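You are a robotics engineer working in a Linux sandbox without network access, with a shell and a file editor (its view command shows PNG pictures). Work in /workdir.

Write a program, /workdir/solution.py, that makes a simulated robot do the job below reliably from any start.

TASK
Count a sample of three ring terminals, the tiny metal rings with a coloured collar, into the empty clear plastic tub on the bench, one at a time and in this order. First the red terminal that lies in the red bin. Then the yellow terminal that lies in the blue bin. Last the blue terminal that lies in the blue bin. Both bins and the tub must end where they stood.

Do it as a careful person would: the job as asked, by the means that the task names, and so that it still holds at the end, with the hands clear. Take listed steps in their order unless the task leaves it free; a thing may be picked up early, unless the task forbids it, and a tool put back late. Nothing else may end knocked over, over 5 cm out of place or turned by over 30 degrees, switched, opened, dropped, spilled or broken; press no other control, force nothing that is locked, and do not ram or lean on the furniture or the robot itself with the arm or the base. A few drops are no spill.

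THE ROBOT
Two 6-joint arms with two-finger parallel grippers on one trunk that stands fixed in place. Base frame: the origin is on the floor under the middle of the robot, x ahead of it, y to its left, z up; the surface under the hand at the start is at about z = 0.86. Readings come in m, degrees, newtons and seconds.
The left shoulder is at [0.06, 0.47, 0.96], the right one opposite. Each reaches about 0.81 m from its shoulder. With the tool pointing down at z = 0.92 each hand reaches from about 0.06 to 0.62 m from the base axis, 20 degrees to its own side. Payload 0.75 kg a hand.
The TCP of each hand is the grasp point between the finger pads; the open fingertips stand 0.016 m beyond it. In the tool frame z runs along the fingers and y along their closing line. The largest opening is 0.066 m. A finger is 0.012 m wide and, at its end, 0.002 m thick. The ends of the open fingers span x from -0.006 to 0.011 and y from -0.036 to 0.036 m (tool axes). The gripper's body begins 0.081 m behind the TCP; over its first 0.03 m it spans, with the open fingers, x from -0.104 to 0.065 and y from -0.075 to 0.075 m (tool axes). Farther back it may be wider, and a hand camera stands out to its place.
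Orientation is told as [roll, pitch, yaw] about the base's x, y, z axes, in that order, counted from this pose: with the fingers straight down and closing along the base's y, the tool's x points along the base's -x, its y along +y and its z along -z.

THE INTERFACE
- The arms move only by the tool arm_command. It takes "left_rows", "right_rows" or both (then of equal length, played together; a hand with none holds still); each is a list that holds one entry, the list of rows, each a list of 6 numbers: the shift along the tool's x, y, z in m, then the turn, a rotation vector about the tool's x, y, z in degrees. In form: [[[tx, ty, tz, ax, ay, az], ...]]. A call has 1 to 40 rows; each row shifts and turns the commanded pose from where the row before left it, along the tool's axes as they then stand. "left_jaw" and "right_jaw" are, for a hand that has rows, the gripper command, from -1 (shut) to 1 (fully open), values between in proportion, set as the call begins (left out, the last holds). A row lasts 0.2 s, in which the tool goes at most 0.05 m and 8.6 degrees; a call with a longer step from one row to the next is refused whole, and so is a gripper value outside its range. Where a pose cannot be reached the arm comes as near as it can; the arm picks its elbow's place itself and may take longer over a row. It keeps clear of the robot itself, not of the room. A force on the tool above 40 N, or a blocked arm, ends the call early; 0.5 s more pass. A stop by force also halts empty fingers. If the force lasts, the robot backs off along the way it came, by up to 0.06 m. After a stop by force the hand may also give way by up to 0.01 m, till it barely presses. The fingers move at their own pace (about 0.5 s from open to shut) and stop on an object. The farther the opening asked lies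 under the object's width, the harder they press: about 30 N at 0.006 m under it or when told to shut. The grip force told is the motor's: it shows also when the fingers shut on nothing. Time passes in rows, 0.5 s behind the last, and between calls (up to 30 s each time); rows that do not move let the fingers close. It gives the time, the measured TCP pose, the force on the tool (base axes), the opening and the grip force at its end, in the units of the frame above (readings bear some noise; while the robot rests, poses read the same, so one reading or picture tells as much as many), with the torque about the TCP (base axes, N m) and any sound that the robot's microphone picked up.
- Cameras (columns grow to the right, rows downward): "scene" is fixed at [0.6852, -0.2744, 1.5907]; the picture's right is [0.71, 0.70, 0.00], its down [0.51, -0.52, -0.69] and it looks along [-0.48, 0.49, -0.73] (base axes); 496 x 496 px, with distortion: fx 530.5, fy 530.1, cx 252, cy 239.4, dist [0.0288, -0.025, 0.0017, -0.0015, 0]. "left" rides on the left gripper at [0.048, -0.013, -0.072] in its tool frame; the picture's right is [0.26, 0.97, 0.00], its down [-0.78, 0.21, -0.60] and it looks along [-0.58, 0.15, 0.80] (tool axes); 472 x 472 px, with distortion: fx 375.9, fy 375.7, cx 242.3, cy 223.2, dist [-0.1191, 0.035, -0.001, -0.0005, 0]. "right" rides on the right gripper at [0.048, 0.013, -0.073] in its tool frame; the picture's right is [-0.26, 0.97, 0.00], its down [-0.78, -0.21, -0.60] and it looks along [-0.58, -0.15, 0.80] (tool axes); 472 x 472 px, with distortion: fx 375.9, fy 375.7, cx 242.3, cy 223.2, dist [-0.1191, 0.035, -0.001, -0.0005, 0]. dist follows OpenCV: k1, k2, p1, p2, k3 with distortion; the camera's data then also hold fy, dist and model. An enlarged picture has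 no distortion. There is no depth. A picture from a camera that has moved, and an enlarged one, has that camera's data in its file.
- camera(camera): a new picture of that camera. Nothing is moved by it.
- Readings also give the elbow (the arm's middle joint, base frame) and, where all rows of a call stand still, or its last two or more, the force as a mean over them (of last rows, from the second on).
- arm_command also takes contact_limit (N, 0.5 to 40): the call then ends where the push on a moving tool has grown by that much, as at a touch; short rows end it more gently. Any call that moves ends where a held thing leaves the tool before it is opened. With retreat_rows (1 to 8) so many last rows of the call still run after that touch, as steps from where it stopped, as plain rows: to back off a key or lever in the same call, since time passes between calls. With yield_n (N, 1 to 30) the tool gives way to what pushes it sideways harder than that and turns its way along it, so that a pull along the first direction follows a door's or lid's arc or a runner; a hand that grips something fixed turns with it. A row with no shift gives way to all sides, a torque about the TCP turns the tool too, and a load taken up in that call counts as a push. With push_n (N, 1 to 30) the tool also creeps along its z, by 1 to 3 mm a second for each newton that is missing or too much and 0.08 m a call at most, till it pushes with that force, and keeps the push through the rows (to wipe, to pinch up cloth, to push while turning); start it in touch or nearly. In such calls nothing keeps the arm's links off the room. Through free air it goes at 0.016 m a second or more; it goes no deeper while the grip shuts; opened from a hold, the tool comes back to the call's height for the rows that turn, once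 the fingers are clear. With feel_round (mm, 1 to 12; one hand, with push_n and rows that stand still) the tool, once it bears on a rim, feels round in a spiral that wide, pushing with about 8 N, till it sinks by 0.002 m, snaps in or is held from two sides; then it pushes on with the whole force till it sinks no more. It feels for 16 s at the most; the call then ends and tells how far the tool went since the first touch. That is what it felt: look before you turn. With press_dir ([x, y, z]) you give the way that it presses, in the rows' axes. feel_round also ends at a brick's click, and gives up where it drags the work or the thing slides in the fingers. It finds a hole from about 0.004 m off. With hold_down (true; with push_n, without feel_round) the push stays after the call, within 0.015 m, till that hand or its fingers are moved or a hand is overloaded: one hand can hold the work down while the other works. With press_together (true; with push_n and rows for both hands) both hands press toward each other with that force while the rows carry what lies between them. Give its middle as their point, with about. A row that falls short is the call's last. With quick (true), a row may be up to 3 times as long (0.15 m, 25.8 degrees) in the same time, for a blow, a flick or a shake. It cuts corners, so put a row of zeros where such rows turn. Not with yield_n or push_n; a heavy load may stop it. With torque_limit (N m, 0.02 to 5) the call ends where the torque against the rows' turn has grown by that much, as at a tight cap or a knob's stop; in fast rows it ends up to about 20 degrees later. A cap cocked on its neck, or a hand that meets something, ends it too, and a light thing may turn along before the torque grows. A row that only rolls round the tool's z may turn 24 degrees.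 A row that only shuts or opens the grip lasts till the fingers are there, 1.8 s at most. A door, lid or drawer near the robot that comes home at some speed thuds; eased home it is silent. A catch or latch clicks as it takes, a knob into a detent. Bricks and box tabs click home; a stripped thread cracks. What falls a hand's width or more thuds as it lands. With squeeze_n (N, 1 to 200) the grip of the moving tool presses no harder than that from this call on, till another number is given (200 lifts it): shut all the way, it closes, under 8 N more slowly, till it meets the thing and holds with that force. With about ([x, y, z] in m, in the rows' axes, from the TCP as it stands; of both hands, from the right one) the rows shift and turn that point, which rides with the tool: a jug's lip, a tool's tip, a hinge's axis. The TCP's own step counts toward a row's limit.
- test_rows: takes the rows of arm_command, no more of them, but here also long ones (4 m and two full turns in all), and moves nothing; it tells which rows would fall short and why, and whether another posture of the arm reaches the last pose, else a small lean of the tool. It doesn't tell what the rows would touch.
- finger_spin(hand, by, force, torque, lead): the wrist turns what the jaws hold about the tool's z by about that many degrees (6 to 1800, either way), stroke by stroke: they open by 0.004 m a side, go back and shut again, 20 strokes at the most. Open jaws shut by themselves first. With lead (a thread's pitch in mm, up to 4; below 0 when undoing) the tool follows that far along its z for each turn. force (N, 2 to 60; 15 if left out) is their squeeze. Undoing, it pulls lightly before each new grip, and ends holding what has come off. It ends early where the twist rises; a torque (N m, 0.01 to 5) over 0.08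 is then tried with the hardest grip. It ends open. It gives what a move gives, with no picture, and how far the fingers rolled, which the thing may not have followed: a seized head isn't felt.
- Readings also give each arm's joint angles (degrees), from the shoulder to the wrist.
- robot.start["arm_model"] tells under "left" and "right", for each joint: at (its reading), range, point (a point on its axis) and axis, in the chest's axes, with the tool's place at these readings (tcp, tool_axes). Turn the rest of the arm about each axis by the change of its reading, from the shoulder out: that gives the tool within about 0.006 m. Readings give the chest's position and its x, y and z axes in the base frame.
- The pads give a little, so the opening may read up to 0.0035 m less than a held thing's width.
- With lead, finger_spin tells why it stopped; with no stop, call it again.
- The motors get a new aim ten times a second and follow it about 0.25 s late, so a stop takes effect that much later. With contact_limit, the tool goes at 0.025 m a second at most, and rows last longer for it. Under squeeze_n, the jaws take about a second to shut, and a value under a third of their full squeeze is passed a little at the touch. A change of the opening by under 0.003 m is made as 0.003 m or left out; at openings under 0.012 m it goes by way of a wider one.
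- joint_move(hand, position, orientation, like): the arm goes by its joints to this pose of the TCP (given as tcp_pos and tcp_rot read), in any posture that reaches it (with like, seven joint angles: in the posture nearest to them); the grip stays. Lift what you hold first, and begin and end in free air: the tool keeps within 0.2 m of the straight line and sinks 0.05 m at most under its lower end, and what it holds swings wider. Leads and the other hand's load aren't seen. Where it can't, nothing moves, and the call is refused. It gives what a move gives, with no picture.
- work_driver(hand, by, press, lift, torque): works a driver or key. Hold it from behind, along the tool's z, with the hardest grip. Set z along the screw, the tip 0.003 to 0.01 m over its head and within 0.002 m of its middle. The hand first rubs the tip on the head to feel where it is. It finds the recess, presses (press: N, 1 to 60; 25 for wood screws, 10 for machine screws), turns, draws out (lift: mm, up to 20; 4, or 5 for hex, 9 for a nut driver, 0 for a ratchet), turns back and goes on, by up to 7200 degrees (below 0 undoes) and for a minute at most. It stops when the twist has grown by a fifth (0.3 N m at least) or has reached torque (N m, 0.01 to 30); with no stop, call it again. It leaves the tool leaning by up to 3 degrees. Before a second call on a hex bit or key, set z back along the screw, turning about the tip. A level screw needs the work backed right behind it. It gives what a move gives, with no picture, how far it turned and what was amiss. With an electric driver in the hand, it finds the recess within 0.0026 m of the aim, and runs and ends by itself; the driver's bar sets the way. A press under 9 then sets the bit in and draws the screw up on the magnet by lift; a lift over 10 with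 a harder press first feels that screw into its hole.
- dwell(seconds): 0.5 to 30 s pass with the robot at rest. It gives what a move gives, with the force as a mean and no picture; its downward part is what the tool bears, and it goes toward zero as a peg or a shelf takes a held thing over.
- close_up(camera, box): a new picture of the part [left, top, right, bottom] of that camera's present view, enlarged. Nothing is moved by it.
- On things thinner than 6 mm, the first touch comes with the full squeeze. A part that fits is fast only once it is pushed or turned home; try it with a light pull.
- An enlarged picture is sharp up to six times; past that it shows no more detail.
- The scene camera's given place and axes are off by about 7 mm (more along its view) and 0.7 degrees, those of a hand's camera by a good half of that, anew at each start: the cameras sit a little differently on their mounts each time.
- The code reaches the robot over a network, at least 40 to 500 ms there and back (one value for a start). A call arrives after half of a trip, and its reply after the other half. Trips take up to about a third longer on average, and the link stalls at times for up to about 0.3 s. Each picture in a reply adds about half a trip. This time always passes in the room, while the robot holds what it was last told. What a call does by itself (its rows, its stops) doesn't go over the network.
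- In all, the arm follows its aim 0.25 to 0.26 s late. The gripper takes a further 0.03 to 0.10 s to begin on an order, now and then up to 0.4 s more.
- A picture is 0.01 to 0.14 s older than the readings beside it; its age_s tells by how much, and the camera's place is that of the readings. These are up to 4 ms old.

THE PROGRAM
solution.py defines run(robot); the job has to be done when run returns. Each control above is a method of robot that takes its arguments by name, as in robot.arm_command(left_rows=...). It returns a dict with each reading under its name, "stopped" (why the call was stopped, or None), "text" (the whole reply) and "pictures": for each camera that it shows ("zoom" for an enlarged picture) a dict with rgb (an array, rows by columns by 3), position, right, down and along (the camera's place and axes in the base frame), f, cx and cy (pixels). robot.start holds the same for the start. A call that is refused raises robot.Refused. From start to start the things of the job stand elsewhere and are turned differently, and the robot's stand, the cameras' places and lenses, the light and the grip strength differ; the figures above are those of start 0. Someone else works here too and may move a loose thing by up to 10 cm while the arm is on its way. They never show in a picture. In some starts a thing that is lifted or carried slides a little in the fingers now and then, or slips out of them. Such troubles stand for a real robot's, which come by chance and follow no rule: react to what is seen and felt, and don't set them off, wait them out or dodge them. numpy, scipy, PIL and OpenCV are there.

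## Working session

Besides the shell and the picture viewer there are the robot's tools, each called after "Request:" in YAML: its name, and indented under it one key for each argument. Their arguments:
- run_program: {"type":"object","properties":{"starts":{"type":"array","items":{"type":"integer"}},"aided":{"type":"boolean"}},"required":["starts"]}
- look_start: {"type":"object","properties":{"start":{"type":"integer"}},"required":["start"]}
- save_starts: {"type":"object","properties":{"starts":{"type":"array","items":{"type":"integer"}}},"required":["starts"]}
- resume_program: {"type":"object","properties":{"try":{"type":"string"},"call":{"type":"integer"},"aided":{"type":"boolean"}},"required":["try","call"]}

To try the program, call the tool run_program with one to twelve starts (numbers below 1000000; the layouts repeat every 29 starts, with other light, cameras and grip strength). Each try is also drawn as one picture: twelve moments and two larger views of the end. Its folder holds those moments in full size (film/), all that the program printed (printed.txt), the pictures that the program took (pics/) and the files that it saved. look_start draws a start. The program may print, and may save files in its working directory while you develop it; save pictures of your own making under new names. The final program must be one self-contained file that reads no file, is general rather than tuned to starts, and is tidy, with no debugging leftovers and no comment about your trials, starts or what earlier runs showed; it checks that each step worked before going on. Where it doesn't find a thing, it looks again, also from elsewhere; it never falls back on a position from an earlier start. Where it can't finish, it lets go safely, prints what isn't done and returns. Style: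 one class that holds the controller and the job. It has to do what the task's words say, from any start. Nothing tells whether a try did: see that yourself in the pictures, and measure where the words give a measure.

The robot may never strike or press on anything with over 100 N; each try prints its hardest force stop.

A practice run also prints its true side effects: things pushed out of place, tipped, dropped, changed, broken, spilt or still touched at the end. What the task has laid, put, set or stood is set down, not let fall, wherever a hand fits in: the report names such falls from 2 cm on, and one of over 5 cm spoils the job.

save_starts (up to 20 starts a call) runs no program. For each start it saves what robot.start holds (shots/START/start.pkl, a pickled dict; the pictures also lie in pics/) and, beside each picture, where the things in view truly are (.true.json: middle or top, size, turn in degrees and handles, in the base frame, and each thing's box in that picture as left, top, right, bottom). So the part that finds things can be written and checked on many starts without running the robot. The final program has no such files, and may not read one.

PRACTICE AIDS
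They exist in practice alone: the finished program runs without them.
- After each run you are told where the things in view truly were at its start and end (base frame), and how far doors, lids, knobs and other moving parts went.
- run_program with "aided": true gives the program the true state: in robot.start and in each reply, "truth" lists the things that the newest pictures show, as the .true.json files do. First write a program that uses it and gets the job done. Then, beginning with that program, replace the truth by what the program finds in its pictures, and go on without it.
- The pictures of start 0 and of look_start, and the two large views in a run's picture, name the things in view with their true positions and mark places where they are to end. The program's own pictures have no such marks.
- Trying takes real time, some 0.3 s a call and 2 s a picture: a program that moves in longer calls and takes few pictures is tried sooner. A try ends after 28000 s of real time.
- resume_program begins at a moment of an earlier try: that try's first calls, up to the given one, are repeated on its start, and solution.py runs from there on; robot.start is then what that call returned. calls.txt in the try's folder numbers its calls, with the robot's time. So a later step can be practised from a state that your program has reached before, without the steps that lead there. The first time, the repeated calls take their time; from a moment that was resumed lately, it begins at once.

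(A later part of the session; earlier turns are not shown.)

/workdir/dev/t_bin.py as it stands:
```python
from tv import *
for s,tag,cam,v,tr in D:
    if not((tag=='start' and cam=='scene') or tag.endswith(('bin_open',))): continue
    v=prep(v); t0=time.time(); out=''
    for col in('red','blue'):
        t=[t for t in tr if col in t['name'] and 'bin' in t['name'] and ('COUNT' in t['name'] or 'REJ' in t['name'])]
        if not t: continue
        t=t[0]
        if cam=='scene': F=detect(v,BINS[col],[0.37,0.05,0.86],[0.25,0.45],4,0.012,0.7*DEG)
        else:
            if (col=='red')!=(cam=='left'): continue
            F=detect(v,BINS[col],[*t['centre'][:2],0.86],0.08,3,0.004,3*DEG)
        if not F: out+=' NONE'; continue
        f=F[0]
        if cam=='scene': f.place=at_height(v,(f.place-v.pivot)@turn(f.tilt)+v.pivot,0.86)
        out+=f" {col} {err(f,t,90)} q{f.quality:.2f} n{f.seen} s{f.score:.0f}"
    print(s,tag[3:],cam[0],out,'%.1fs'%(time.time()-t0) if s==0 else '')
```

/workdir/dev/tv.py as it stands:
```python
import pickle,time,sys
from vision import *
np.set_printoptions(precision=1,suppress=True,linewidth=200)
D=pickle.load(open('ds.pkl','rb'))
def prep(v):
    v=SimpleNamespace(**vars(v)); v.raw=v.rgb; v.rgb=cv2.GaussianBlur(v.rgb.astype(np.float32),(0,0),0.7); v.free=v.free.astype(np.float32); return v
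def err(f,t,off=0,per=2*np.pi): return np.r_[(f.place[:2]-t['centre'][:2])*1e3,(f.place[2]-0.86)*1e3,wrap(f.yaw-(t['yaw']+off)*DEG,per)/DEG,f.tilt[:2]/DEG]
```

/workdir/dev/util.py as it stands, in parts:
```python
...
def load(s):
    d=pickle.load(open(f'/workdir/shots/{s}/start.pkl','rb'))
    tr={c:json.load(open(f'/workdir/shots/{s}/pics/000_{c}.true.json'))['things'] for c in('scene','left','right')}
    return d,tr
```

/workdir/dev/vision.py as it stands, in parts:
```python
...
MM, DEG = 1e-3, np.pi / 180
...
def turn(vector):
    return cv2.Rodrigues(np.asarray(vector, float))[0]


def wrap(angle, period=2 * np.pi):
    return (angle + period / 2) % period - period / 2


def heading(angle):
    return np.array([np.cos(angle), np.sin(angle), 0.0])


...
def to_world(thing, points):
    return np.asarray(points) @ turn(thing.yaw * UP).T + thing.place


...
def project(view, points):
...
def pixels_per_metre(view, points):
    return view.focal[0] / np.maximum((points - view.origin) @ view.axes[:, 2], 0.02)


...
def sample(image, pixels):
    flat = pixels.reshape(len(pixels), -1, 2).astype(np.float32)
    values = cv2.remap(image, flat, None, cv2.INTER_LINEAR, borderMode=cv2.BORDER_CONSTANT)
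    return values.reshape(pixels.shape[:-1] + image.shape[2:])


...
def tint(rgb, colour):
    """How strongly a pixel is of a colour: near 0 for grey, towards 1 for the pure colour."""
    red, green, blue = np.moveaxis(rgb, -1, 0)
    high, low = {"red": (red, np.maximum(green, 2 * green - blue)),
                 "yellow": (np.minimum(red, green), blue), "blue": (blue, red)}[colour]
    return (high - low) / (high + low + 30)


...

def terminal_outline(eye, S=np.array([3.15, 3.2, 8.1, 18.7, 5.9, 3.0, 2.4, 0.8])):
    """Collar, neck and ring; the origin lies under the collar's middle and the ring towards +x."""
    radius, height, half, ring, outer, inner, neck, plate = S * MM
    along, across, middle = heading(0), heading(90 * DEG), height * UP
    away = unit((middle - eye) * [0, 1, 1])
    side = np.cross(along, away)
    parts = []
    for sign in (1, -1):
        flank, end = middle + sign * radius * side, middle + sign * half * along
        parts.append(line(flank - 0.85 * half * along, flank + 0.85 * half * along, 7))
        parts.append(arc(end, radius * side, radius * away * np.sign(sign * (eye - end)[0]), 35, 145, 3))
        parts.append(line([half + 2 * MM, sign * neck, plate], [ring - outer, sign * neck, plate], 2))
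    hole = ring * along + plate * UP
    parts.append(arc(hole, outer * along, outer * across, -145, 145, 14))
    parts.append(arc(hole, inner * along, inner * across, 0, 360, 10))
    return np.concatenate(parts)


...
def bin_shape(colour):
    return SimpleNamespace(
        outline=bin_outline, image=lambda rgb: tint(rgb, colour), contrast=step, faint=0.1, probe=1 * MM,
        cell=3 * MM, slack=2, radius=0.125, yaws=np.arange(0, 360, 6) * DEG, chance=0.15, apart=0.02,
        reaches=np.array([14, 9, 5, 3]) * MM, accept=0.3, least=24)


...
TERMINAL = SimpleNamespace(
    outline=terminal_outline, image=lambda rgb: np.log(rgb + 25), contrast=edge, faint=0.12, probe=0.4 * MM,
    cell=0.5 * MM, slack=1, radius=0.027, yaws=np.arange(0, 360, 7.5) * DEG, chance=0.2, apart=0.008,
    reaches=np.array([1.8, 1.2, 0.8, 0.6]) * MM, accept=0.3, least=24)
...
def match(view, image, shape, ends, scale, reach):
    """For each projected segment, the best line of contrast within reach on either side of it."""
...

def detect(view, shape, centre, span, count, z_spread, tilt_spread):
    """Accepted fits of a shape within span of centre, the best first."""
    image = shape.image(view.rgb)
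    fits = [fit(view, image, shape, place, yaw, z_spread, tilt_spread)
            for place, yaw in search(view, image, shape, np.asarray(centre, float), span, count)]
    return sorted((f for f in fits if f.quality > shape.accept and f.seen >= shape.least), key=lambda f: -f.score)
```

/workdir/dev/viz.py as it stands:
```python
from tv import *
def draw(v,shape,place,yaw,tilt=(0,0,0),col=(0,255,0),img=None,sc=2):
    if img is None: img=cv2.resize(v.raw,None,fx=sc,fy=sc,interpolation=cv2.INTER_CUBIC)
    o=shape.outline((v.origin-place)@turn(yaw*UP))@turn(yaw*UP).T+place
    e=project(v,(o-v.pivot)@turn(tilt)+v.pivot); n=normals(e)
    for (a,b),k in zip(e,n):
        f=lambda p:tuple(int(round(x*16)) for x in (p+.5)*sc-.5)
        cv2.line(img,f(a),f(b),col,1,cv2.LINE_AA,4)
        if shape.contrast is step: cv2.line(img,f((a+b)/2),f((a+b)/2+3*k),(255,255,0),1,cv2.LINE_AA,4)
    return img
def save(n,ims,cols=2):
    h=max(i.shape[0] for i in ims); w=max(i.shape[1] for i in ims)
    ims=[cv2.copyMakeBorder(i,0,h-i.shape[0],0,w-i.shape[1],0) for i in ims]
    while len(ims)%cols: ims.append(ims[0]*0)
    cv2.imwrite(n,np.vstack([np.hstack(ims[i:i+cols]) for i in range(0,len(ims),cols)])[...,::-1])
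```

View /workdir/m.png

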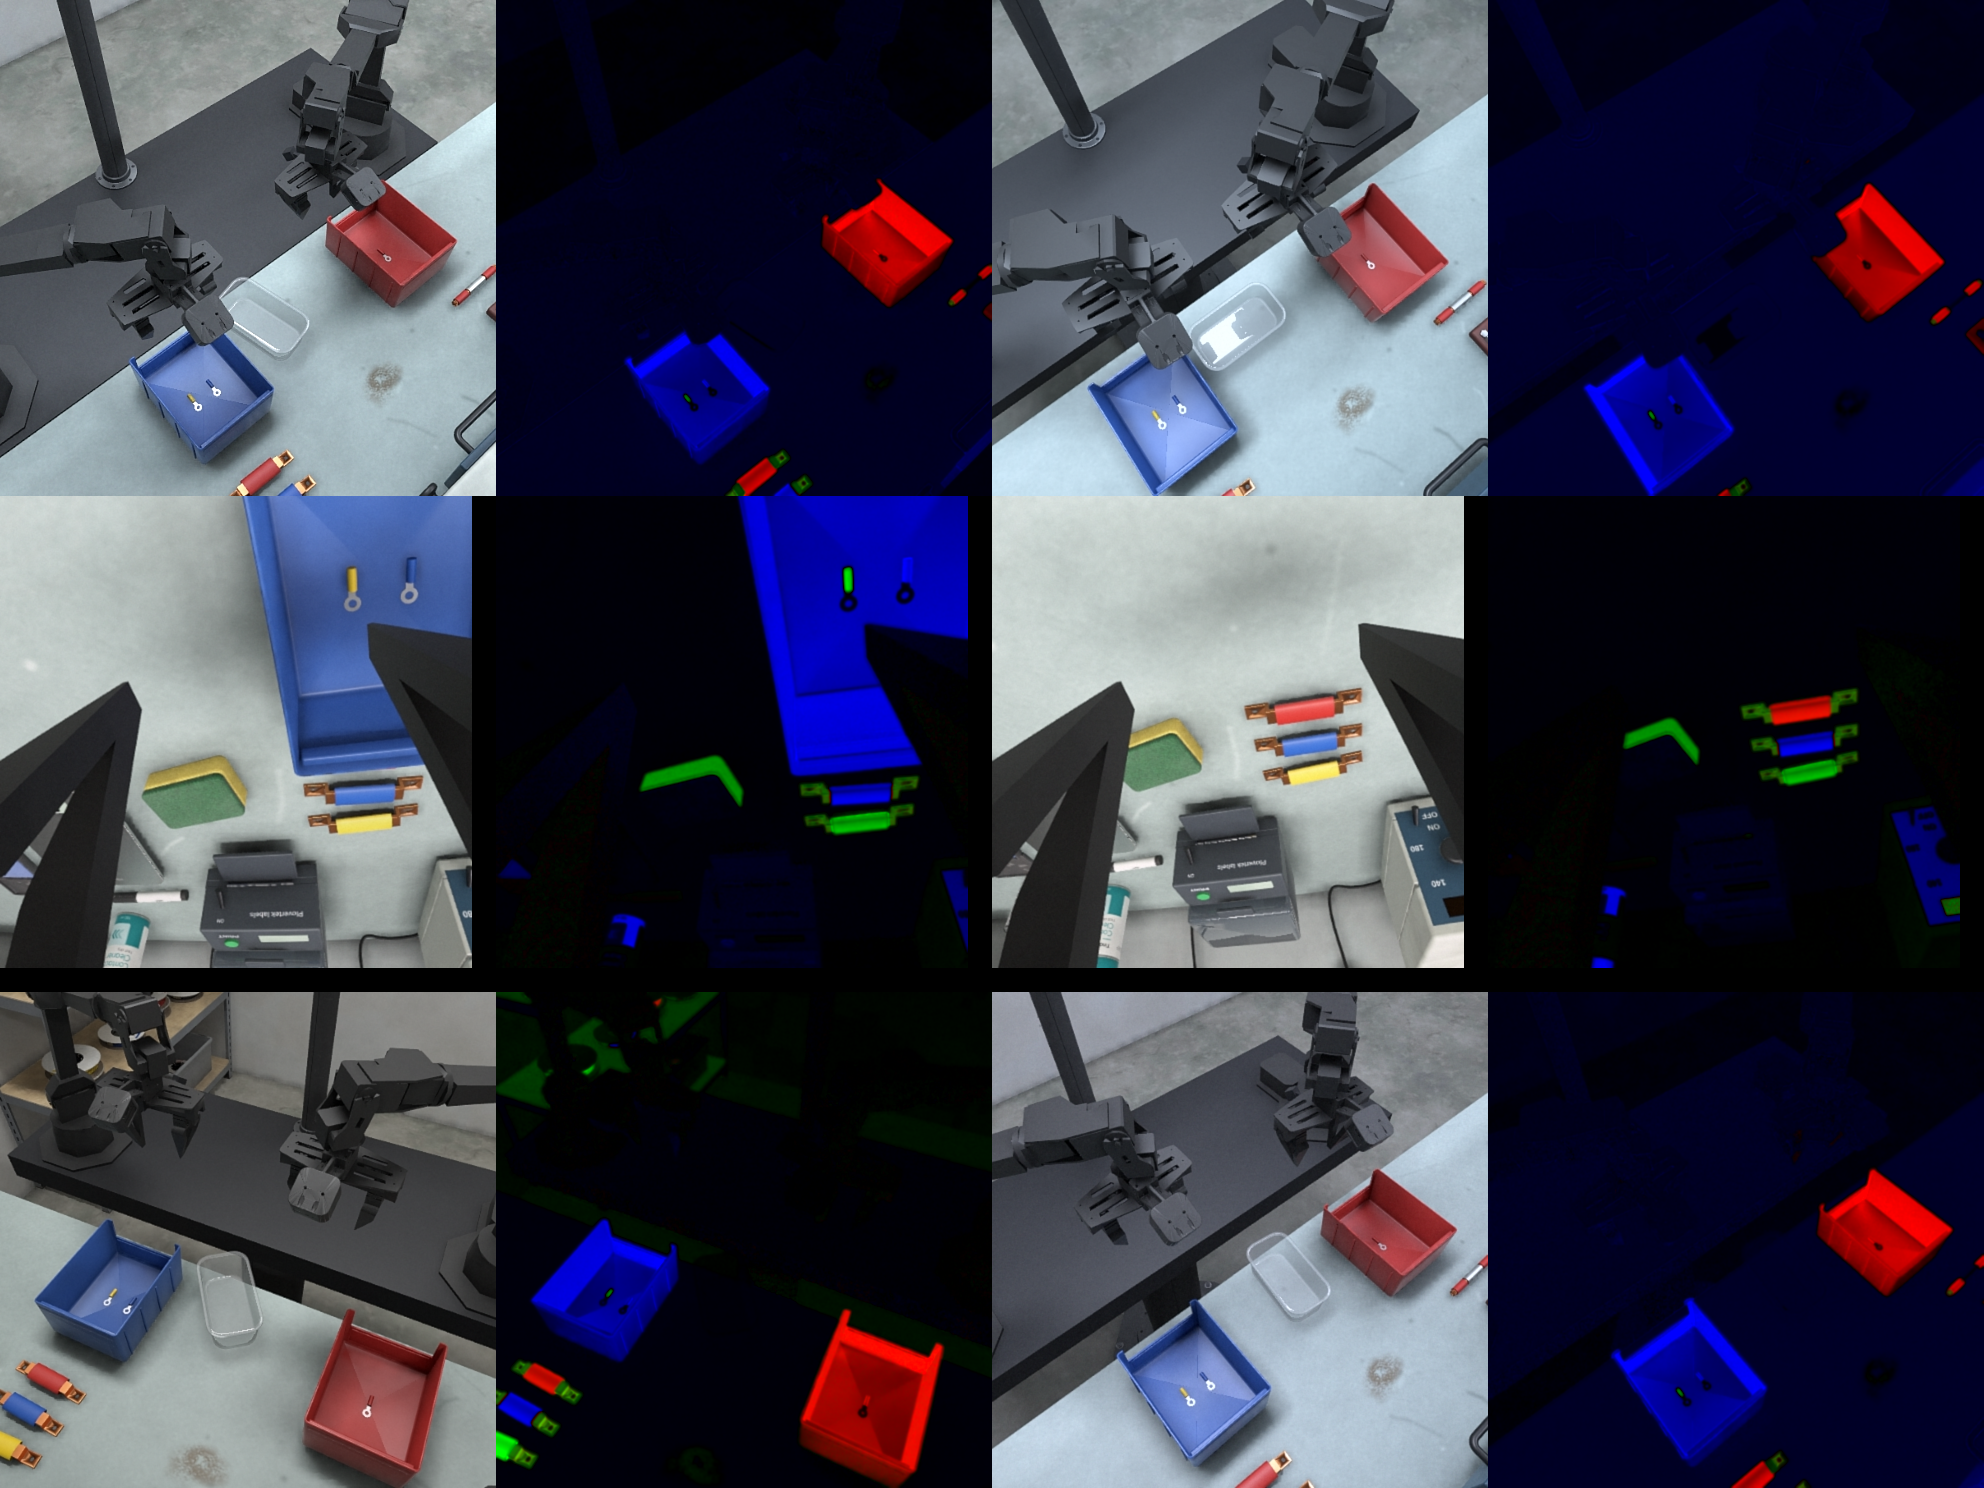

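```bash
cd /workdir/dev; python - <<'E'
s=open('vision.py').read()
s=s.replace("""contrast=step, faint=0.1, probe=1 * MM,
        cell=3 * MM, slack=2, radius=0.125, yaws=np.arange(0, 360, 6) * DEG, chance=0.15, apart=0.02,
        reaches=np.array([14, 9, 5, 3]) * MM, accept=0.3, least=24)""","""contrast=step, faint=0.06, probe=2 * MM,
        cell=3 * MM, slack=2, radius=0.125, yaws=np.arange(-90, 90, 5) * DEG, chance=0.15, apart=0.012,
        reaches=np.array([16, 10, 6, 4]) * MM, accept=0.35, least=24)""")
open('vision.py','w').write(s)
E
python t_bin.py | cut -c1-150 | awk 'NR%1==0' | grep -E "NONE|rt s" | head -30
cat > t2.py <<'E'
from viz import *
ims=[]
for s,tag,cam,v,tr in D:
    if tag.startswith('005') and tag.endswith('_z') and ('h90' in tag or 'h88' in tag or 'side' in tag or 'h96' in tag):
        v=prep(v); print(s,tag,cam,v.pivot*1000)
        ims.append(v.raw)
save('../m.png',ims,4)
E
python t2.py
```

```text
0 rt s  red [18.9 -0.7  0.  -0.2  0.5  0.5] q0.58 n76 s32 blue [18.8  2.   0.  -0.2  0.6  0.7] q0.54 n69 s26 0.5s
1 rt s  red [-11.1  17.5  -0.   -0.5  -0.3  -0.1] q0.52 n76 s28 blue [-10.8   8.1  -0.   -0.3   0.2  -0.1] q0.43 n76 s21 
2 rt s  red [-3.1 -0.9  0.  -0.3 -0.6  0.7] q0.49 n76 s25 blue [-2.9 -0.4  0.  -0.4 -0.1  1.1] q0.53 n73 s26 
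3 rt s  red [-4.7 12.8 -0.  -0.7 -0.2 -0.2] q0.55 n76 s30 blue [-6.1 13.7  0.  -0.1 -0.  -0. ] q0.56 n76 s31 
4 rt s  red [-0.5 -8.   0.  -0.1  0.6 -0. ] q0.54 n76 s29 blue [-3.4 -3.   0.  -0.2  0.8  0.6] q0.57 n75 s30 
4 bin_open r  NONE 
5 rt s  red [ 2.8  0.8  0.  -0.4 -0.2  0.8] q0.65 n65 s32 blue [-1.5  4.9  0.  -0.5  0.1 -0.3] q0.54 n76 s29 
6 rt s  red [-1.4 -1.6  0.   0.  -0.  -0.9] q0.66 n55 s27 blue [-1.3 -6.   0.  -0.5  0.1 -0.4] q0.58 n76 s32 
6 bin_open r  NONE 
7 rt s  red [2.1 0.2 0.  0.1 0.  0.6] q0.61 n76 s34 blue [ 2.4 10.3  0.  -0.  -0.1  0.7] q0.54 n76 s29 
8 rt s  red [ 8.   5.7  0.  -0.5  0.2  0.6] q0.55 n76 s30 blue [ 6.7  5.4  0.  -0.3  0.5  0.2] q0.47 n76 s24 
8 bin_open r  NONE 
9 rt s  red [-3.6 -0.9  0.  -0.1  0.1  0.3] q0.50 n76 s26 blue [-1.4  1.7  0.   0.2  0.7  0.1] q0.51 n76 s26 
10 rt s  red [-4.7 -5.4 -0.  -0.2  1.4  0.4] q0.61 n76 s32 blue [-8.1 -9.3  0.   0.2  0.4 -0.1] q0.53 n76 s28 
11 rt s  red [-1.7 -6.7  0.  -0.2  0.5 -1. ] q0.58 n76 s31 blue [  0.5 -10.2   0.    0.4  -0.4  -1. ] q0.53 n76 s27 
12 rt s  red [ 9.7 -0.5  0.   0.4  0.1  0.5] q0.62 n74 s34 blue [11.1 -4.9  0.   0.2  0.2  0.3] q0.54 n76 s30 
13 rt s  red [ 3.2 -2.9  0.   0.2  0.4  0.4] q0.55 n76 s30 blue [ 4.7 -6.4  0.   0.4 -0.2  0.5] q0.53 n76 s28 
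14 rt s  red [-24.   14.3   0.    0.6  -0.   -1.6] q0.59 n76 s31 blue [-23.    4.4   0.   -0.4  -0.7  -0.9] q0.55 n76 s28 
15 rt s  red [-4.6 -6.6  0.  -0.6  0.5  0.6] q0.54 n76 s29 blue [-8.6 -5.4  0.   0.  -0.   0.3] q0.52 n76 s28 
16 rt s  red [ 7.  -8.5  0.  -0.4  0.5  0.5] q0.57 n76 s31 blue [ 5.7 -5.1  0.  -0.2 -0.2  0.3] q0.47 n76 s24 
17 rt s  red [ 7.9 -0.6  0.   0.3 -0.2  0.6] q0.57 n76 s31 blue [11.9  4.5  0.   0.2 -0.5  0.4] q0.59 n76 s32 
18 rt s  red [ 4.9 -7.4  0.  -0.   0.3  0.8] q0.58 n76 s32 blue [ 5.2  2.1  0.   0.3 -0.1  0.8] q0.54 n76 s29 
19 rt s  red [ 5.2  7.3  0.  -0.6  0.1 -1.4] q0.60 n76 s32 blue [-0.3  4.2  0.  -0.   0.4 -1.5] q0.61 n76 s32 
0 005h96_z right [ 355.6 -138.6  955. ]
0 005h90_z right [ 358.1 -138.   893.4]
0 005h88_z right [ 359.5 -137.8  874. ]
0 005side_z right [ 371.5 -181.6  976.2]
0 005h96_z left [357.  318.8 954.1]
0 005h90_z left [360.7 316.4 890.6]
0 005h88_z left [359.9 316.6 871.5]
```

View /workdir/m.png

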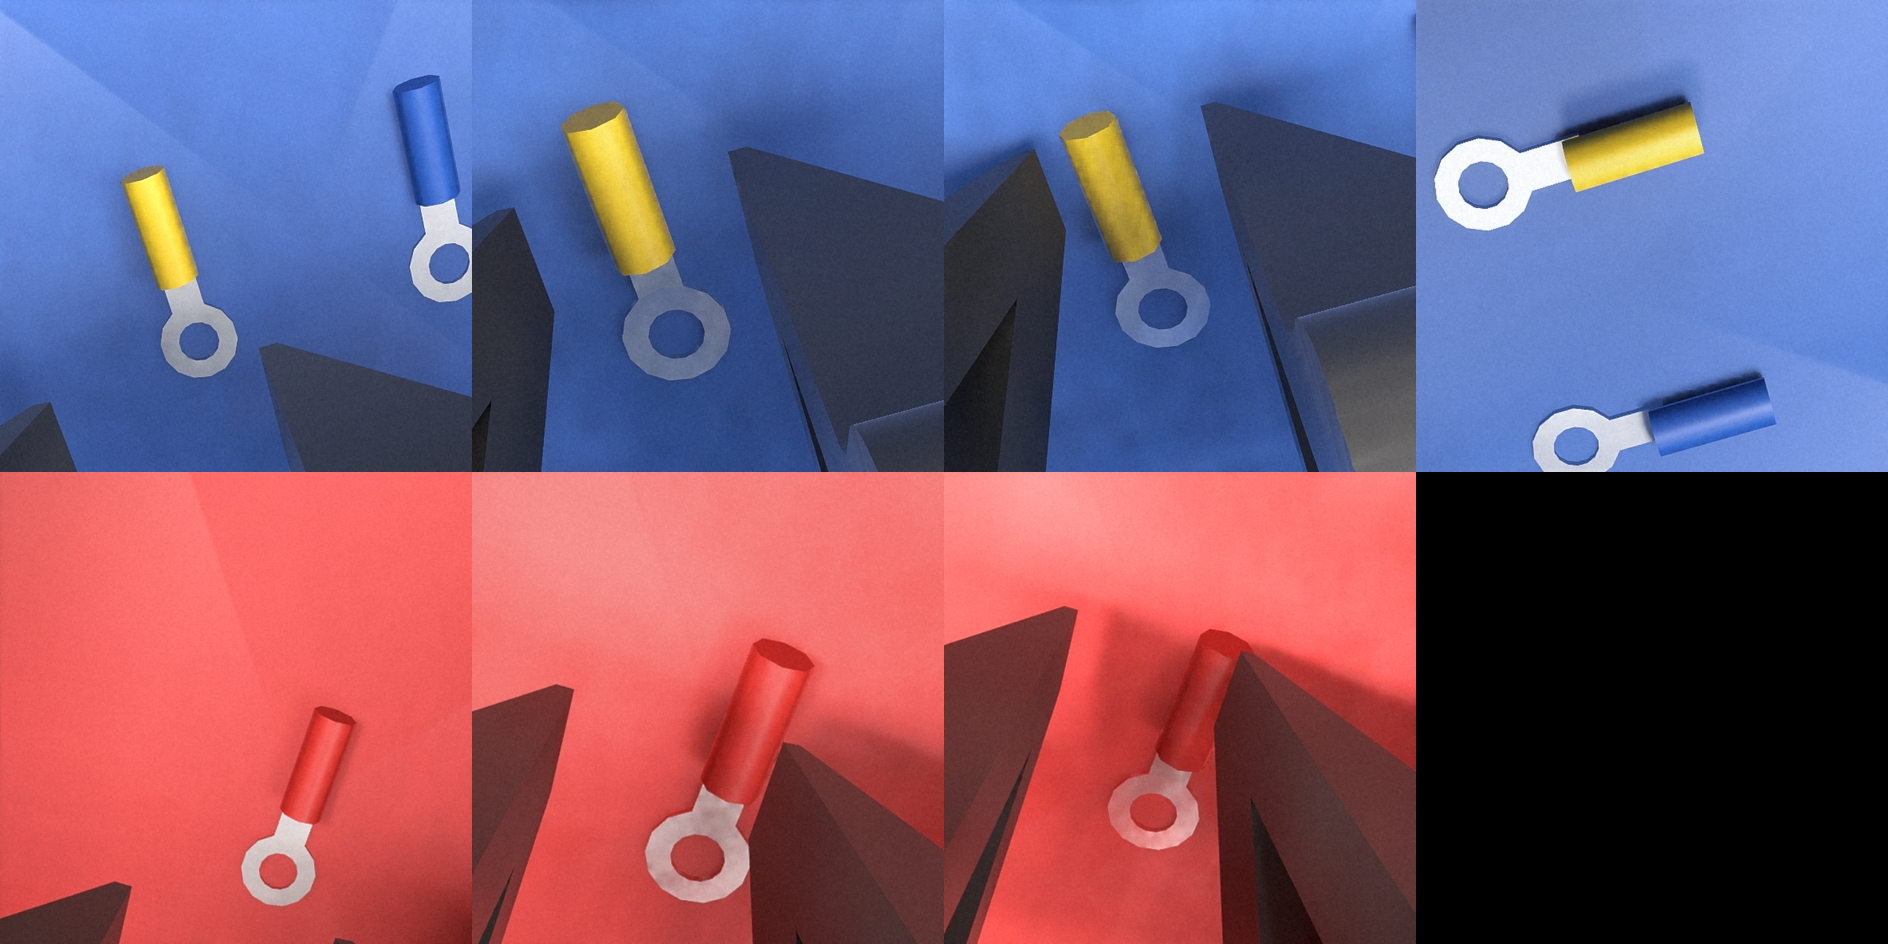

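```bash
cd /workdir/dev; cat > cal_term.py <<'E'
from viz import *
np.set_printoptions(precision=2,suppress=True,linewidth=200)
V=[]
for s,tag,cam,v,tr in D:
    if tag.startswith('005') and tag.endswith('_z'):
        v=prep(v); c=[0.362,-0.14,0.864] if cam=='right' else [0.362,0.32,0.864]
        t0=time.time(); F=detect(v,TERMINAL,c,0.02,3,0.008,3*DEG)
        if not F: print(tag,cam,'none'); continue
        f=F[0]; print(tag,cam,f.place*1e3,f.yaw/DEG,f.tilt/DEG,'q%.2f n%d s%.1f'%(f.quality,f.seen,f.score),'%.1f'%(time.time()-t0))
        V.append([v,TERMINAL.image(v.rgb),np.r_[f.place,f.yaw,f.tilt[:2]]])
S=np.array([3.15, 3.2, 8.1, 18.7, 5.9, 3.0, 2.4, 0.8]); S0=S.copy()
def px(v,x,S):
    o=terminal_outline((v.origin-x[:3])@turn(x[3]*UP),S)@turn(x[3]*UP).T+x[:3]
    return project(v,(o-v.pivot)@turn([*x[4:],0])+v.pivot)
for reach in(.8,.5,.4,.3):
    M=[match(v,im,TERMINAL,px(v,x,S),pixels_per_metre(v,x[None,:3])*np.ones(48),reach*MM) for v,im,x in V]
    def res(p):
        S=p[:8]; r=[(S-S0)/3,[(S[2]+S[3]+S[4]-33)*10]]
        for k,((v,im,x0),m) in enumerate(zip(V,M)):
            x=p[8+6*k:14+6*k]; r.append(((px(v,x,S).mean(1)-m.points)*m.normal).sum(1)*np.sqrt(m.weight)); r.append(x[4:]/(3*DEG))
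        return np.concatenate(r)
    f=least_squares(res,np.concatenate([S]+[x for _,_,x in V]),loss='soft_l1',x_scale=np.r_[[.1]*8,[.001,.001,.001,.02,.02,.02]*len(V)]); S=f.x[:8]
    for k in range(len(V)): V[k][2]=f.x[8+6*k:14+6*k]
    print(S,np.sqrt(np.mean(f.fun**2)))
ims=[]
sh=SimpleNamespace(**vars(TERMINAL)); sh.outline=lambda e:terminal_outline(e,S)
for v,im,x in V:
    print(x[:3]*1e3,x[3:]/DEG,v.pivot*1e3); ims.append(draw(v,sh,x[:3],x[3],[*x[4:],0],sc=1))
save('../m.png',ims,4)
E
python cal_term.py
```

```text
005h96_z right [ 360.38 -142.95  862.56] 1.8797223406854506 [1.78 4.26 0.  ] q0.78 n48 s26.8 0.2
005h90_z right [ 363.18 -142.2   862.  ] 2.6530957381870595 [1.75 4.05 0.  ] q0.76 n48 s26.0 0.2
005h88_z right [ 364.15 -141.54  862.35] 2.7052036364496 [1.93 3.41 0.  ] q0.76 n48 s25.9 0.2
005side_z right [ 358.5  -149.24  862.73] 0.9765211754327037 [-0.16  3.49  0.  ] q0.81 n48 s28.4 0.2
005h96_z left [362.73 329.92 866.3 ] -2.026471493705866 [-3.23  2.4   0.  ] q0.73 n48 s24.7 0.2
005h90_z left [363.62 325.45 864.36] -2.952949031717205 [-3.45  1.85  0.  ] q0.78 n41 s23.0 0.2
005h88_z left [363.45 325.28 863.7 ] -6.185186928241901 [-2.8   1.74  0.  ] q0.71 n41 s20.3 0.2
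[ 3.08  3.19  8.02 19.04  5.94  3.26  2.46  0.81] 0.6614981149702059
[ 3.06  3.17  7.97 19.09  5.94  3.26  2.48  0.83] 0.5997801597302762
[ 3.06  3.16  7.97 19.08  5.94  3.26  2.48  0.84] 0.5919828549882165
[ 3.06  3.13  7.97 19.09  5.94  3.26  2.49  0.87] 0.5603418489243387
[ 365.62 -142.52  864.77] [1.59 1.97 0.58] [ 355.61 -138.63  954.98]
[ 364.13 -141.83  864.76] [2.4  1.86 0.13] [ 358.11 -138.    893.38]
[ 363.76 -141.16  864.41] [2.2  2.82 0.31] [ 359.54 -137.8   873.97]
[ 364.71 -146.69  861.9 ] [1.94 0.92 0.29] [ 371.47 -181.64  976.23]
[367.83 328.21 865.24] [-1.8  -4.46 -0.54] [356.97 318.76 954.06]
[363.97 324.6  866.22] [-2.57 -5.02 -1.29] [360.67 316.36 890.56]
[363.83 325.32 863.32] [-5.55 -2.14  0.54] [359.87 316.63 871.47]
```

View /workdir/m.png

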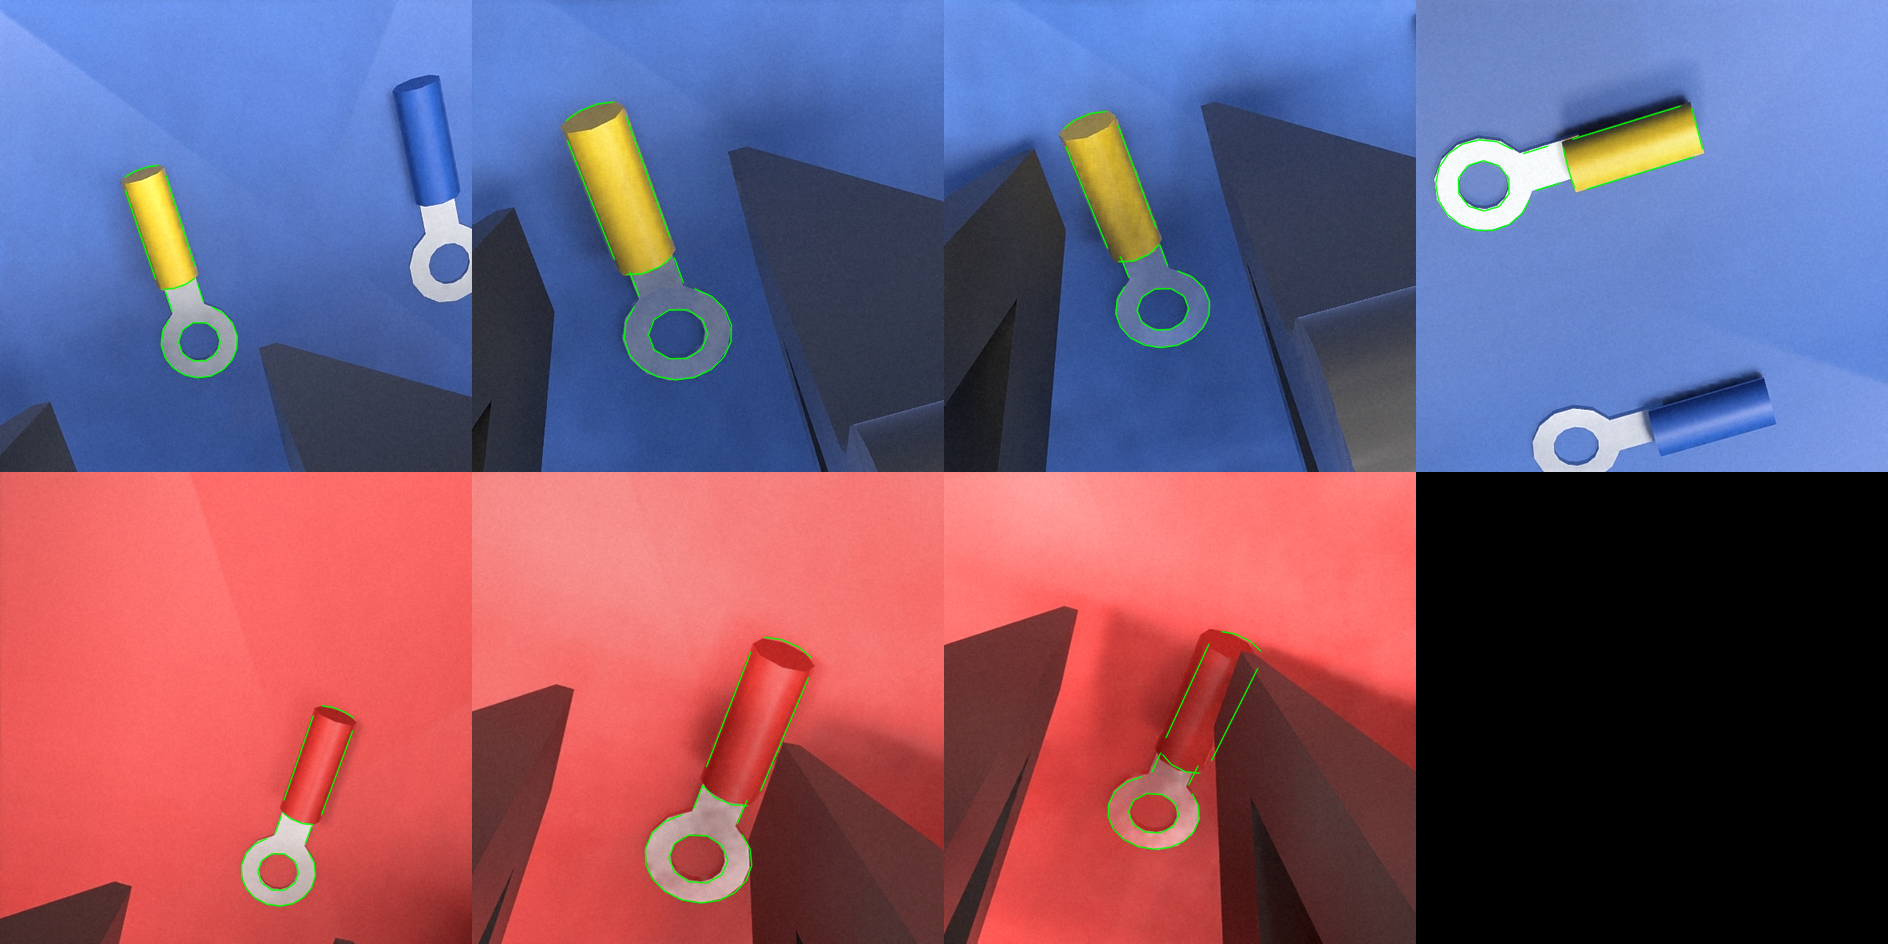

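```bash
cd /workdir/dev; python - <<'E'
s=open('vision.py').read()
s=s.replace("def terminal_outline(eye, S=np.array([3.15, 3.2, 8.1, 18.7, 5.9, 3.0, 2.4, 0.8])):","def terminal_outline(eye):")
s=s.replace("radius, height, half, ring, outer, inner, neck, plate = S * MM","radius, height, half, ring, outer, inner, neck, plate = np.array([3.1, 3.25, 8, 19.05, 5.95, 3.25, 2.5, 0.8]) * MM")
s=s.replace('''def detect(view''','''def collar_colour(view, terminal):
    """The colour of a fitted terminal's collar, or None if it has none or its ring is no bare metal."""
    def median(points):
        pixels = project(view, (to_world(terminal, points * MM) - view.pivot) @ turn(terminal.tilt) + view.pivot)
        return np.median(sample(view.rgb, pixels[None])[0], 0)

    collar = median(np.array([[x, y, 4] for x in range(-5, 6) for y in (-1, 0, 1)]))
    tints = {colour: float(tint(collar, colour)) for colour in ("red", "yellow", "blue")}
    return tints


def detect(view''')
open('vision.py','w').write(s)
E
cat > t_term.py <<'E'
from viz import *
np.set_printoptions(precision=1,suppress=True,linewidth=200)
for s,tag,cam,v,tr in D:
    if not tag.endswith(('bin_open','term_0.97','term_low','released','tub_end')): continue
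    if cam=='right' and s in(4,5,6,8) or s in (1,3): continue
    v=prep(v); t0=time.time()
    c=v.pivot+[0.05 if 'bin' in tag else 0.01,0,0]; c[2]=0.864
    F=detect(v,TERMINAL,c,0.07,6,0.005,3*DEG)
    T=[t for t in tr if 'terminal' in t['name']]
    o=''
    last=[]
    for f in F:
        m=to_world(f,[0.0085,0,0]); 
        if any(np.linalg.norm(m-l)<0.008 for l in last): continue
        last.append(m)
        t=min(T,key=lambda t:np.linalg.norm(m[:2]-t['centre'][:2])); e=(m[:2]-t['centre'][:2])*1e3
        c=collar_colour(v,f)
        o+=f" | e{np.linalg.norm(e):.0f} z{f.place[2]*1e3-864:.1f} y{wrap(f.yaw-(t['yaw']+90)*DEG)/DEG:.0f} q{f.quality:.2f} n{f.seen} "+'%.2f %.2f %.2f'%tuple(c.values())
    print(s,tag[3:],cam[0],o,'%.1fs'%(time.time()-t0) if s==0 else '')
E
python t_term.py
```

```text
0 bin_open r  | e8 z0.5 y1 q0.70 n48 -0.16 0.42 -0.49 | e8 z-2.0 y4 q0.63 n48 -0.19 -0.45 0.45 | e84 z-1.0 y-87 q0.37 n48 -0.10 -0.28 0.28 | e12 z1.6 y-178 q0.35 n48 -0.04 -0.13 0.13 | e89 z-9.1 y90 q0.42 n36 -0.10 -0.28 0.28 0.6s
0 bin_open l  | e21 z-0.2 y4 q0.63 n48 0.46 0.03 -0.51 | e24 z2.9 y30 q0.38 n48 0.43 0.01 -0.45 | e103 z-1.4 y84 q0.34 n48 0.35 0.01 -0.37 | e30 z1.9 y-19 q0.34 n48 0.43 0.02 -0.46 | e83 z7.8 y85 q0.35 n48 0.33 0.00 -0.33 | e77 z0.2 y-87 q0.31 n48 0.31 0.01 -0.32 0.6s
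2 bin_open l  | e17 z-2.3 y6 q0.56 n48 0.46 0.01 -0.47 | e13 z4.4 y-17 q0.39 n48 0.40 -0.00 -0.40 | e14 z-4.9 y-172 q0.37 n48 0.16 -0.01 -0.15 
2 term_0.97 l  | e7 z8.7 y3 q0.62 n48 0.42 0.00 -0.42 | e21 z3.7 y144 q0.39 n37 0.38 -0.01 -0.38 | e9 z-6.8 y-172 q0.33 n48 0.20 -0.01 -0.19 
2 term_low l  | e3 z-0.2 y4 q0.67 n48 0.40 0.01 -0.41 | e17 z0.6 y125 q0.51 n28 0.25 -0.00 -0.25 | e13 z0.7 y80 q0.53 n27 0.24 -0.01 -0.23 
2 released l  | e14 z-3.5 y2 q0.52 n48 0.38 -0.00 -0.38 
2 bin_open r  | e10 z-0.1 y2 q0.68 n48 -0.16 0.41 -0.46 | e13 z1.3 y2 q0.59 n48 -0.20 -0.47 0.47 | e15 z2.2 y-148 q0.55 n28 -0.02 -0.07 0.07 | e16 z0.3 y31 q0.39 n48 -0.17 -0.41 0.41 
2 term_0.97 r  | e6 z3.1 y2 q0.72 n48 -0.19 -0.44 0.44 | e7 z-0.1 y2 q0.69 n48 -0.17 0.44 -0.49 
2 term_low r  | e2 z0.9 y1 q0.68 n48 -0.17 0.45 -0.51 | e17 z1.0 y-117 q0.57 n26 -0.06 -0.23 0.23 | e7 z0.7 y48 q0.39 n40 -0.19 -0.43 0.43 | e8 z-9.5 y1 q0.56 n25 -0.21 -0.47 0.47 
2 released r  | e7 z0.1 y3 q0.59 n48 0.43 -0.01 -0.42 | e7 z1.2 y3 q0.39 n48 -0.17 0.44 -0.49 
2 bin_open r  | e14 z-2.4 y8 q0.59 n48 -0.22 -0.48 0.48 | e20 z-2.0 y-99 q0.38 n48 -0.17 -0.41 0.41 | e28 z5.9 y-176 q0.32 n48 -0.06 -0.21 0.21 
2 term_0.97 r  | e5 z0.8 y2 q0.61 n48 0.43 -0.00 -0.43 | e5 z1.4 y3 q0.61 n48 -0.17 0.45 -0.50 | e9 z1.7 y138 q0.38 n32 -0.01 0.00 -0.00 | e7 z2.9 y-167 q0.35 n32 -0.01 -0.03 0.03 | e7 z-9.0 y-177 q0.31 n48 -0.01 -0.03 0.03 
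2 term_low r  | e13 z1.9 y-89 q0.43 n25 -0.02 -0.02 0.02 
2 released r  | e8 z1.2 y3 q0.62 n48 0.39 0.01 -0.40 | e8 z0.4 y3 q0.49 n48 -0.17 0.45 -0.50 
2 tub_end r  | e15 z-2.9 y5 q0.45 n48 0.40 0.01 -0.42 | e3 z-1.4 y5 q0.44 n48 -0.17 0.46 -0.52 | e124 z-1.2 y96 q0.31 n24 -0.00 0.11 -0.20 
4 bin_open l  | e10 z-2.9 y1 q0.71 n48 0.46 0.02 -0.48 | e17 z2.7 y170 q0.31 n48 0.21 0.01 -0.22 
4 term_0.97 l  | e3 z2.0 y-0 q0.74 n48 0.36 0.02 -0.38 | e14 z2.1 y133 q0.41 n45 0.40 0.01 -0.42 | e2 z-8.9 y174 q0.33 n48 0.29 0.01 -0.31 
4 term_low l  | e3 z2.1 y0 q0.69 n48 0.43 0.04 -0.49 | e12 z0.5 y-62 q0.54 n28 0.26 0.00 -0.26 | e18 z1.2 y-128 q0.42 n39 0.46 0.01 -0.48 | e14 z0.8 y105 q0.43 n37 0.47 0.03 -0.51 
4 released l  | e4 z0.3 y-1 q0.64 n48 0.35 0.02 -0.39 | e3 z-8.8 y176 q0.32 n48 -0.01 0.00 -0.00 
5 bin_open l  | e27 z-3.3 y1 q0.57 n48 0.46 0.01 -0.49 | e18 z-0.1 y26 q0.35 n48 0.43 0.00 -0.43 
5 term_0.97 l  | e15 z4.1 y1 q0.71 n48 0.40 0.01 -0.42 | e21 z5.8 y150 q0.43 n40 0.42 -0.00 -0.41 | e5 z3.9 y-55 q0.38 n48 0.41 -0.00 -0.41 | e14 z-5.3 y178 q0.31 n48 0.27 -0.01 -0.26 
5 term_low l  | e9 z2.4 y2 q0.67 n48 0.44 0.01 -0.46 | e17 z1.9 y71 q0.54 n27 0.29 0.00 -0.29 | e19 z1.5 y117 q0.49 n30 0.22 0.00 -0.23 
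5 released l  | e17 z0.9 y0 q0.64 n48 0.38 0.00 -0.39 
6 bin_open l  | e6 z-2.7 y2 q0.62 n48 0.48 0.02 -0.51 | e8 z3.2 y-19 q0.42 n48 0.42 0.01 -0.45 | e101 z0.7 y83 q0.34 n48 0.36 0.00 -0.36 | e112 z0.6 y81 q0.31 n48 0.35 0.01 -0.36 | e97 z1.4 y-91 q0.33 n31 0.32 -0.00 -0.32 
6 term_0.97 l  | e5 z6.9 y-1 q0.66 n48 0.40 0.01 -0.43 | e14 z5.1 y135 q0.40 n44 0.42 0.01 -0.43 | e13 z0.8 y-61 q0.35 n48 0.42 0.00 -0.42 | e10 z-9.2 y173 q0.31 n48 0.25 -0.00 -0.25 
6 term_low l  | e3 z-1.4 y-1 q0.52 n48 0.50 0.04 -0.55 | e15 z2.1 y-84 q0.33 n40 0.42 0.01 -0.43 
6 released l  
7 bin_open l  | e12 z0.4 y2 q0.65 n48 0.46 -0.00 -0.46 | e20 z1.9 y30 q0.40 n48 0.43 -0.01 -0.42 | e5 z0.8 y-131 q0.37 n48 0.44 -0.01 -0.44 
7 term_0.97 l  | e6 z2.3 y2 q0.69 n48 0.40 -0.01 -0.40 | e14 z3.7 y174 q0.44 n41 0.43 -0.01 -0.41 | e8 z-8.9 y-175 q0.35 n48 0.26 -0.02 -0.24 
7 term_low l  | e2 z1.4 y3 q0.59 n43 0.47 -0.01 -0.46 | e18 z-0.2 y145 q0.52 n24 0.18 -0.02 -0.16 
7 released l  | e6 z0.6 y1 q0.64 n48 0.36 -0.01 -0.35 
7 bin_open r  | e12 z0.4 y3 q0.70 n48 -0.16 0.41 -0.47 | e10 z1.4 y2 q0.58 n48 -0.19 -0.44 0.44 | e88 z0.6 y89 q0.40 n31 -0.07 -0.23 0.23 | e81 z0.7 y94 q0.31 n48 -0.08 -0.25 0.25 | e18 z-2.2 y-174 q0.31 n48 -0.06 -0.21 0.21 
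7 term_0.97 r  | e3 z1.3 y3 q0.76 n48 -0.16 -0.40 0.40 | e8 z-0.8 y3 q0.71 n48 -0.16 0.42 -0.47 | e21 z2.4 y172 q0.48 n37 -0.12 -0.34 0.34 | e6 z3.3 y25 q0.40 n48 -0.11 -0.31 0.31 
7 term_low r  | e5 z-0.4 y4 q0.70 n48 -0.16 0.46 -0.52 | e17 z0.8 y-76 q0.53 n27 -0.05 -0.21 0.21 | e21 z1.2 y-138 q0.43 n34 -0.12 -0.32 0.32 
7 released r  | e13 z0.2 y3 q0.56 n48 0.38 0.01 -0.39 | e12 z1.1 y3 q0.55 n48 -0.16 0.41 -0.47 | e68 z-2.8 y-4 q0.33 n27 -0.00 -0.01 0.01 
7 bin_open r  | e12 z1.6 y4 q0.60 n48 -0.20 -0.46 0.46 | e87 z-6.2 y92 q0.36 n41 -0.07 -0.23 0.23 | e94 z-9.4 y93 q0.39 n35 -0.07 -0.23 0.23 | e89 z-3.1 y95 q0.33 n39 -0.16 -0.40 0.40 
7 term_0.97 r  | e8 z1.9 y3 q0.74 n48 -0.17 -0.42 0.42 | e25 z2.9 y-160 q0.56 n30 -0.07 -0.23 0.23 | e12 z-6.0 y-174 q0.37 n48 -0.07 -0.25 0.25 
7 term_low r  | e6 z1.0 y3 q0.76 n48 -0.18 -0.43 0.43 | e14 z1.1 y-47 q0.64 n28 -0.07 -0.25 0.25 | e21 z0.6 y-119 q0.66 n27 -0.04 -0.21 0.21 
7 released r  | e9 z2.3 y3 q0.70 n43 0.38 0.01 -0.39 | e10 z3.2 y3 q0.70 n40 -0.17 0.36 -0.40 | e10 z-0.1 y3 q0.60 n48 -0.14 -0.37 0.37 | e8 z1.2 y-92 q0.44 n48 -0.00 -0.01 0.01 | e17 z-3.1 y63 q0.44 n48 0.00 -0.00 0.00 
7 tub_end r  | e18 z0.3 y4 q0.53 n48 0.41 0.01 -0.42 | e15 z1.9 y-1 q0.42 n48 -0.16 0.45 -0.51 
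8 bin_open l  | e6 z-2.6 y0 q0.56 n48 0.44 0.01 -0.45 | e106 z-2.4 y84 q0.38 n48 0.30 -0.01 -0.29 | e8 z2.3 y26 q0.32 n48 0.40 -0.00 -0.40 
8 term_0.97 l  | e5 z0.5 y-2 q0.56 n48 0.38 0.00 -0.38 | e11 z-5.7 y172 q0.32 n48 0.14 -0.01 -0.14 
8 term_low l  | e4 z0.0 y-3 q0.72 n48 0.42 0.00 -0.43 | e12 z0.5 y-49 q0.60 n28 0.17 -0.01 -0.16 | e18 z-0.0 y-93 q0.54 n31 0.28 -0.00 -0.28 | e14 z-0.1 y97 q0.47 n37 0.45 0.00 -0.46 
8 released l  | e8 z-3.0 y-2 q0.62 n48 0.36 -0.00 -0.36 | e25 z-0.2 y143 q0.35 n33 -0.04 -0.06 0.06 
```

```bash
cd /workdir/dev; python - <<'E'
s=open('vision.py').read()
a=s.index('def collar_colour'); b=s.index('def detect(view')
s=s[:a]+s[b:]
s+='''

def collar_colour(view, terminal):
    """The colour of a fitted terminal, or None if neither its collar nor its ring stands out from the ground."""
    def colours(points):
        world = (to_world(terminal, points * MM) - view.pivot) @ turn(terminal.tilt) + view.pivot
        pixels = project(view, world)
        return sample(view.rgb, pixels)[:, sample(view.free, pixels).min(0) > 0.9]

    def prominence(band):
        one, middle, other = np.log(band + 25)
        return np.sqrt(max(np.median(((middle - one) * (middle - other)).sum(-1)), 0)) if len(middle) > 3 else 0

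    collar = colours(np.array([[[x, y, 3.5] for x in range(-6, 7)] for y in (-5.5, 0, 5.5)]))
    ring = colours(np.array([[[19, 0, 0.8] + r * heading(a * DEG) for a in range(-135, 136, 15)] for r in (1, 4.6, 8.5)]))
    if collar.shape[1] < 4:
        return None,0,0,0,0
    tints = {colour: tint(np.median(collar[1], 0), colour) for colour in ("red", "yellow", "blue")}
    colour = max(tints, key=tints.get)
    return colour, tints[colour], prominence(collar), prominence(ring), tint(np.median(ring[1], 0), colour) if ring.shape[1] else 0
'''
open('vision.py','w').write(s)
E
cat > t_term.py <<'E'
from viz import *
R=[]
for n,(s,tag,cam,v,tr) in enumerate(D):
    if cam=='scene' or not tr: continue
    if not tag.endswith(('bin_open','term_0.97','term_0.915','term_low','released','tub_end','_z','start')): continue
    v=prep(v); T=[t for t in tr if 'terminal' in t['name']]
    c=v.pivot+[0.07 if 'bin' in tag or tag=='start' else 0.01,0,0]; c[2]=0.864
    if tag=='start' and s>9: continue
    F=detect(v,TERMINAL,c,0.08,6,0.005,3*DEG)
    for k,f in enumerate(F):
        m=to_world(f,[0.0085,0,0]); ok=any(np.linalg.norm(m[:2]-t['centre'][:2])<0.035 and abs(wrap(f.yaw-(t['yaw']+90)*DEG))<10*DEG for t in T)
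        R.append((n,s,tag,cam,ok,f,collar_colour(v,f),k))
pickle.dump(R,open('tt.pkl','wb'))
E
time python t_term.py; cat > t3.py <<'E'
from viz import *
R=pickle.load(open('tt.pkl','rb'))
import matplotlib; matplotlib.use('Agg'); import matplotlib.pyplot as P
fig,a=P.subplots(1,3,figsize=(18,6))
keep=[]
for r in R:
    f=r[5]
    if any(q[0]==r[0] and (np.linalg.norm(to_world(f,[.019,0,0])[:2]-to_world(q[5],[.019,0,0])[:2])<0.006 or np.linalg.norm((f.place-q[5].place)[:2])<0.006) for q in keep): continue
    keep.append(r)
for r in keep:
    c=r[6]; f=r[5]; k=dict(c=(c[0] or 'k').replace('yellow','orange') if r[4] else 'k',marker='o' if r[4] else 'x',s=20)
    if c[1]>0.2: a[0].scatter(c[2],c[3],**k); a[2].scatter(f.score,max(c[2],c[3]),**k)
    a[1].scatter(c[1],f.quality,**k)
a[0].set_xlabel('collar');a[0].set_ylabel('ring');a[1].set_xlabel('tint');a[1].set_ylabel('q');a[2].set_xlabel('score')
P.tight_layout();P.savefig('../m.png',dpi=80)
E
python t3.py
```

```text
real	1m21.143s
user	1m27.861s
sys	0m8.489s
Traceback (most recent call last):
  File "/workdir/dev/t3.py", line 3, in <module>
    import matplotlib; matplotlib.use('Agg'); import matplotlib.pyplot as P
    ^^^^^^^^^^^^^^^^^
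ModuleNotFoundError: No module named 'matplotlib'
```

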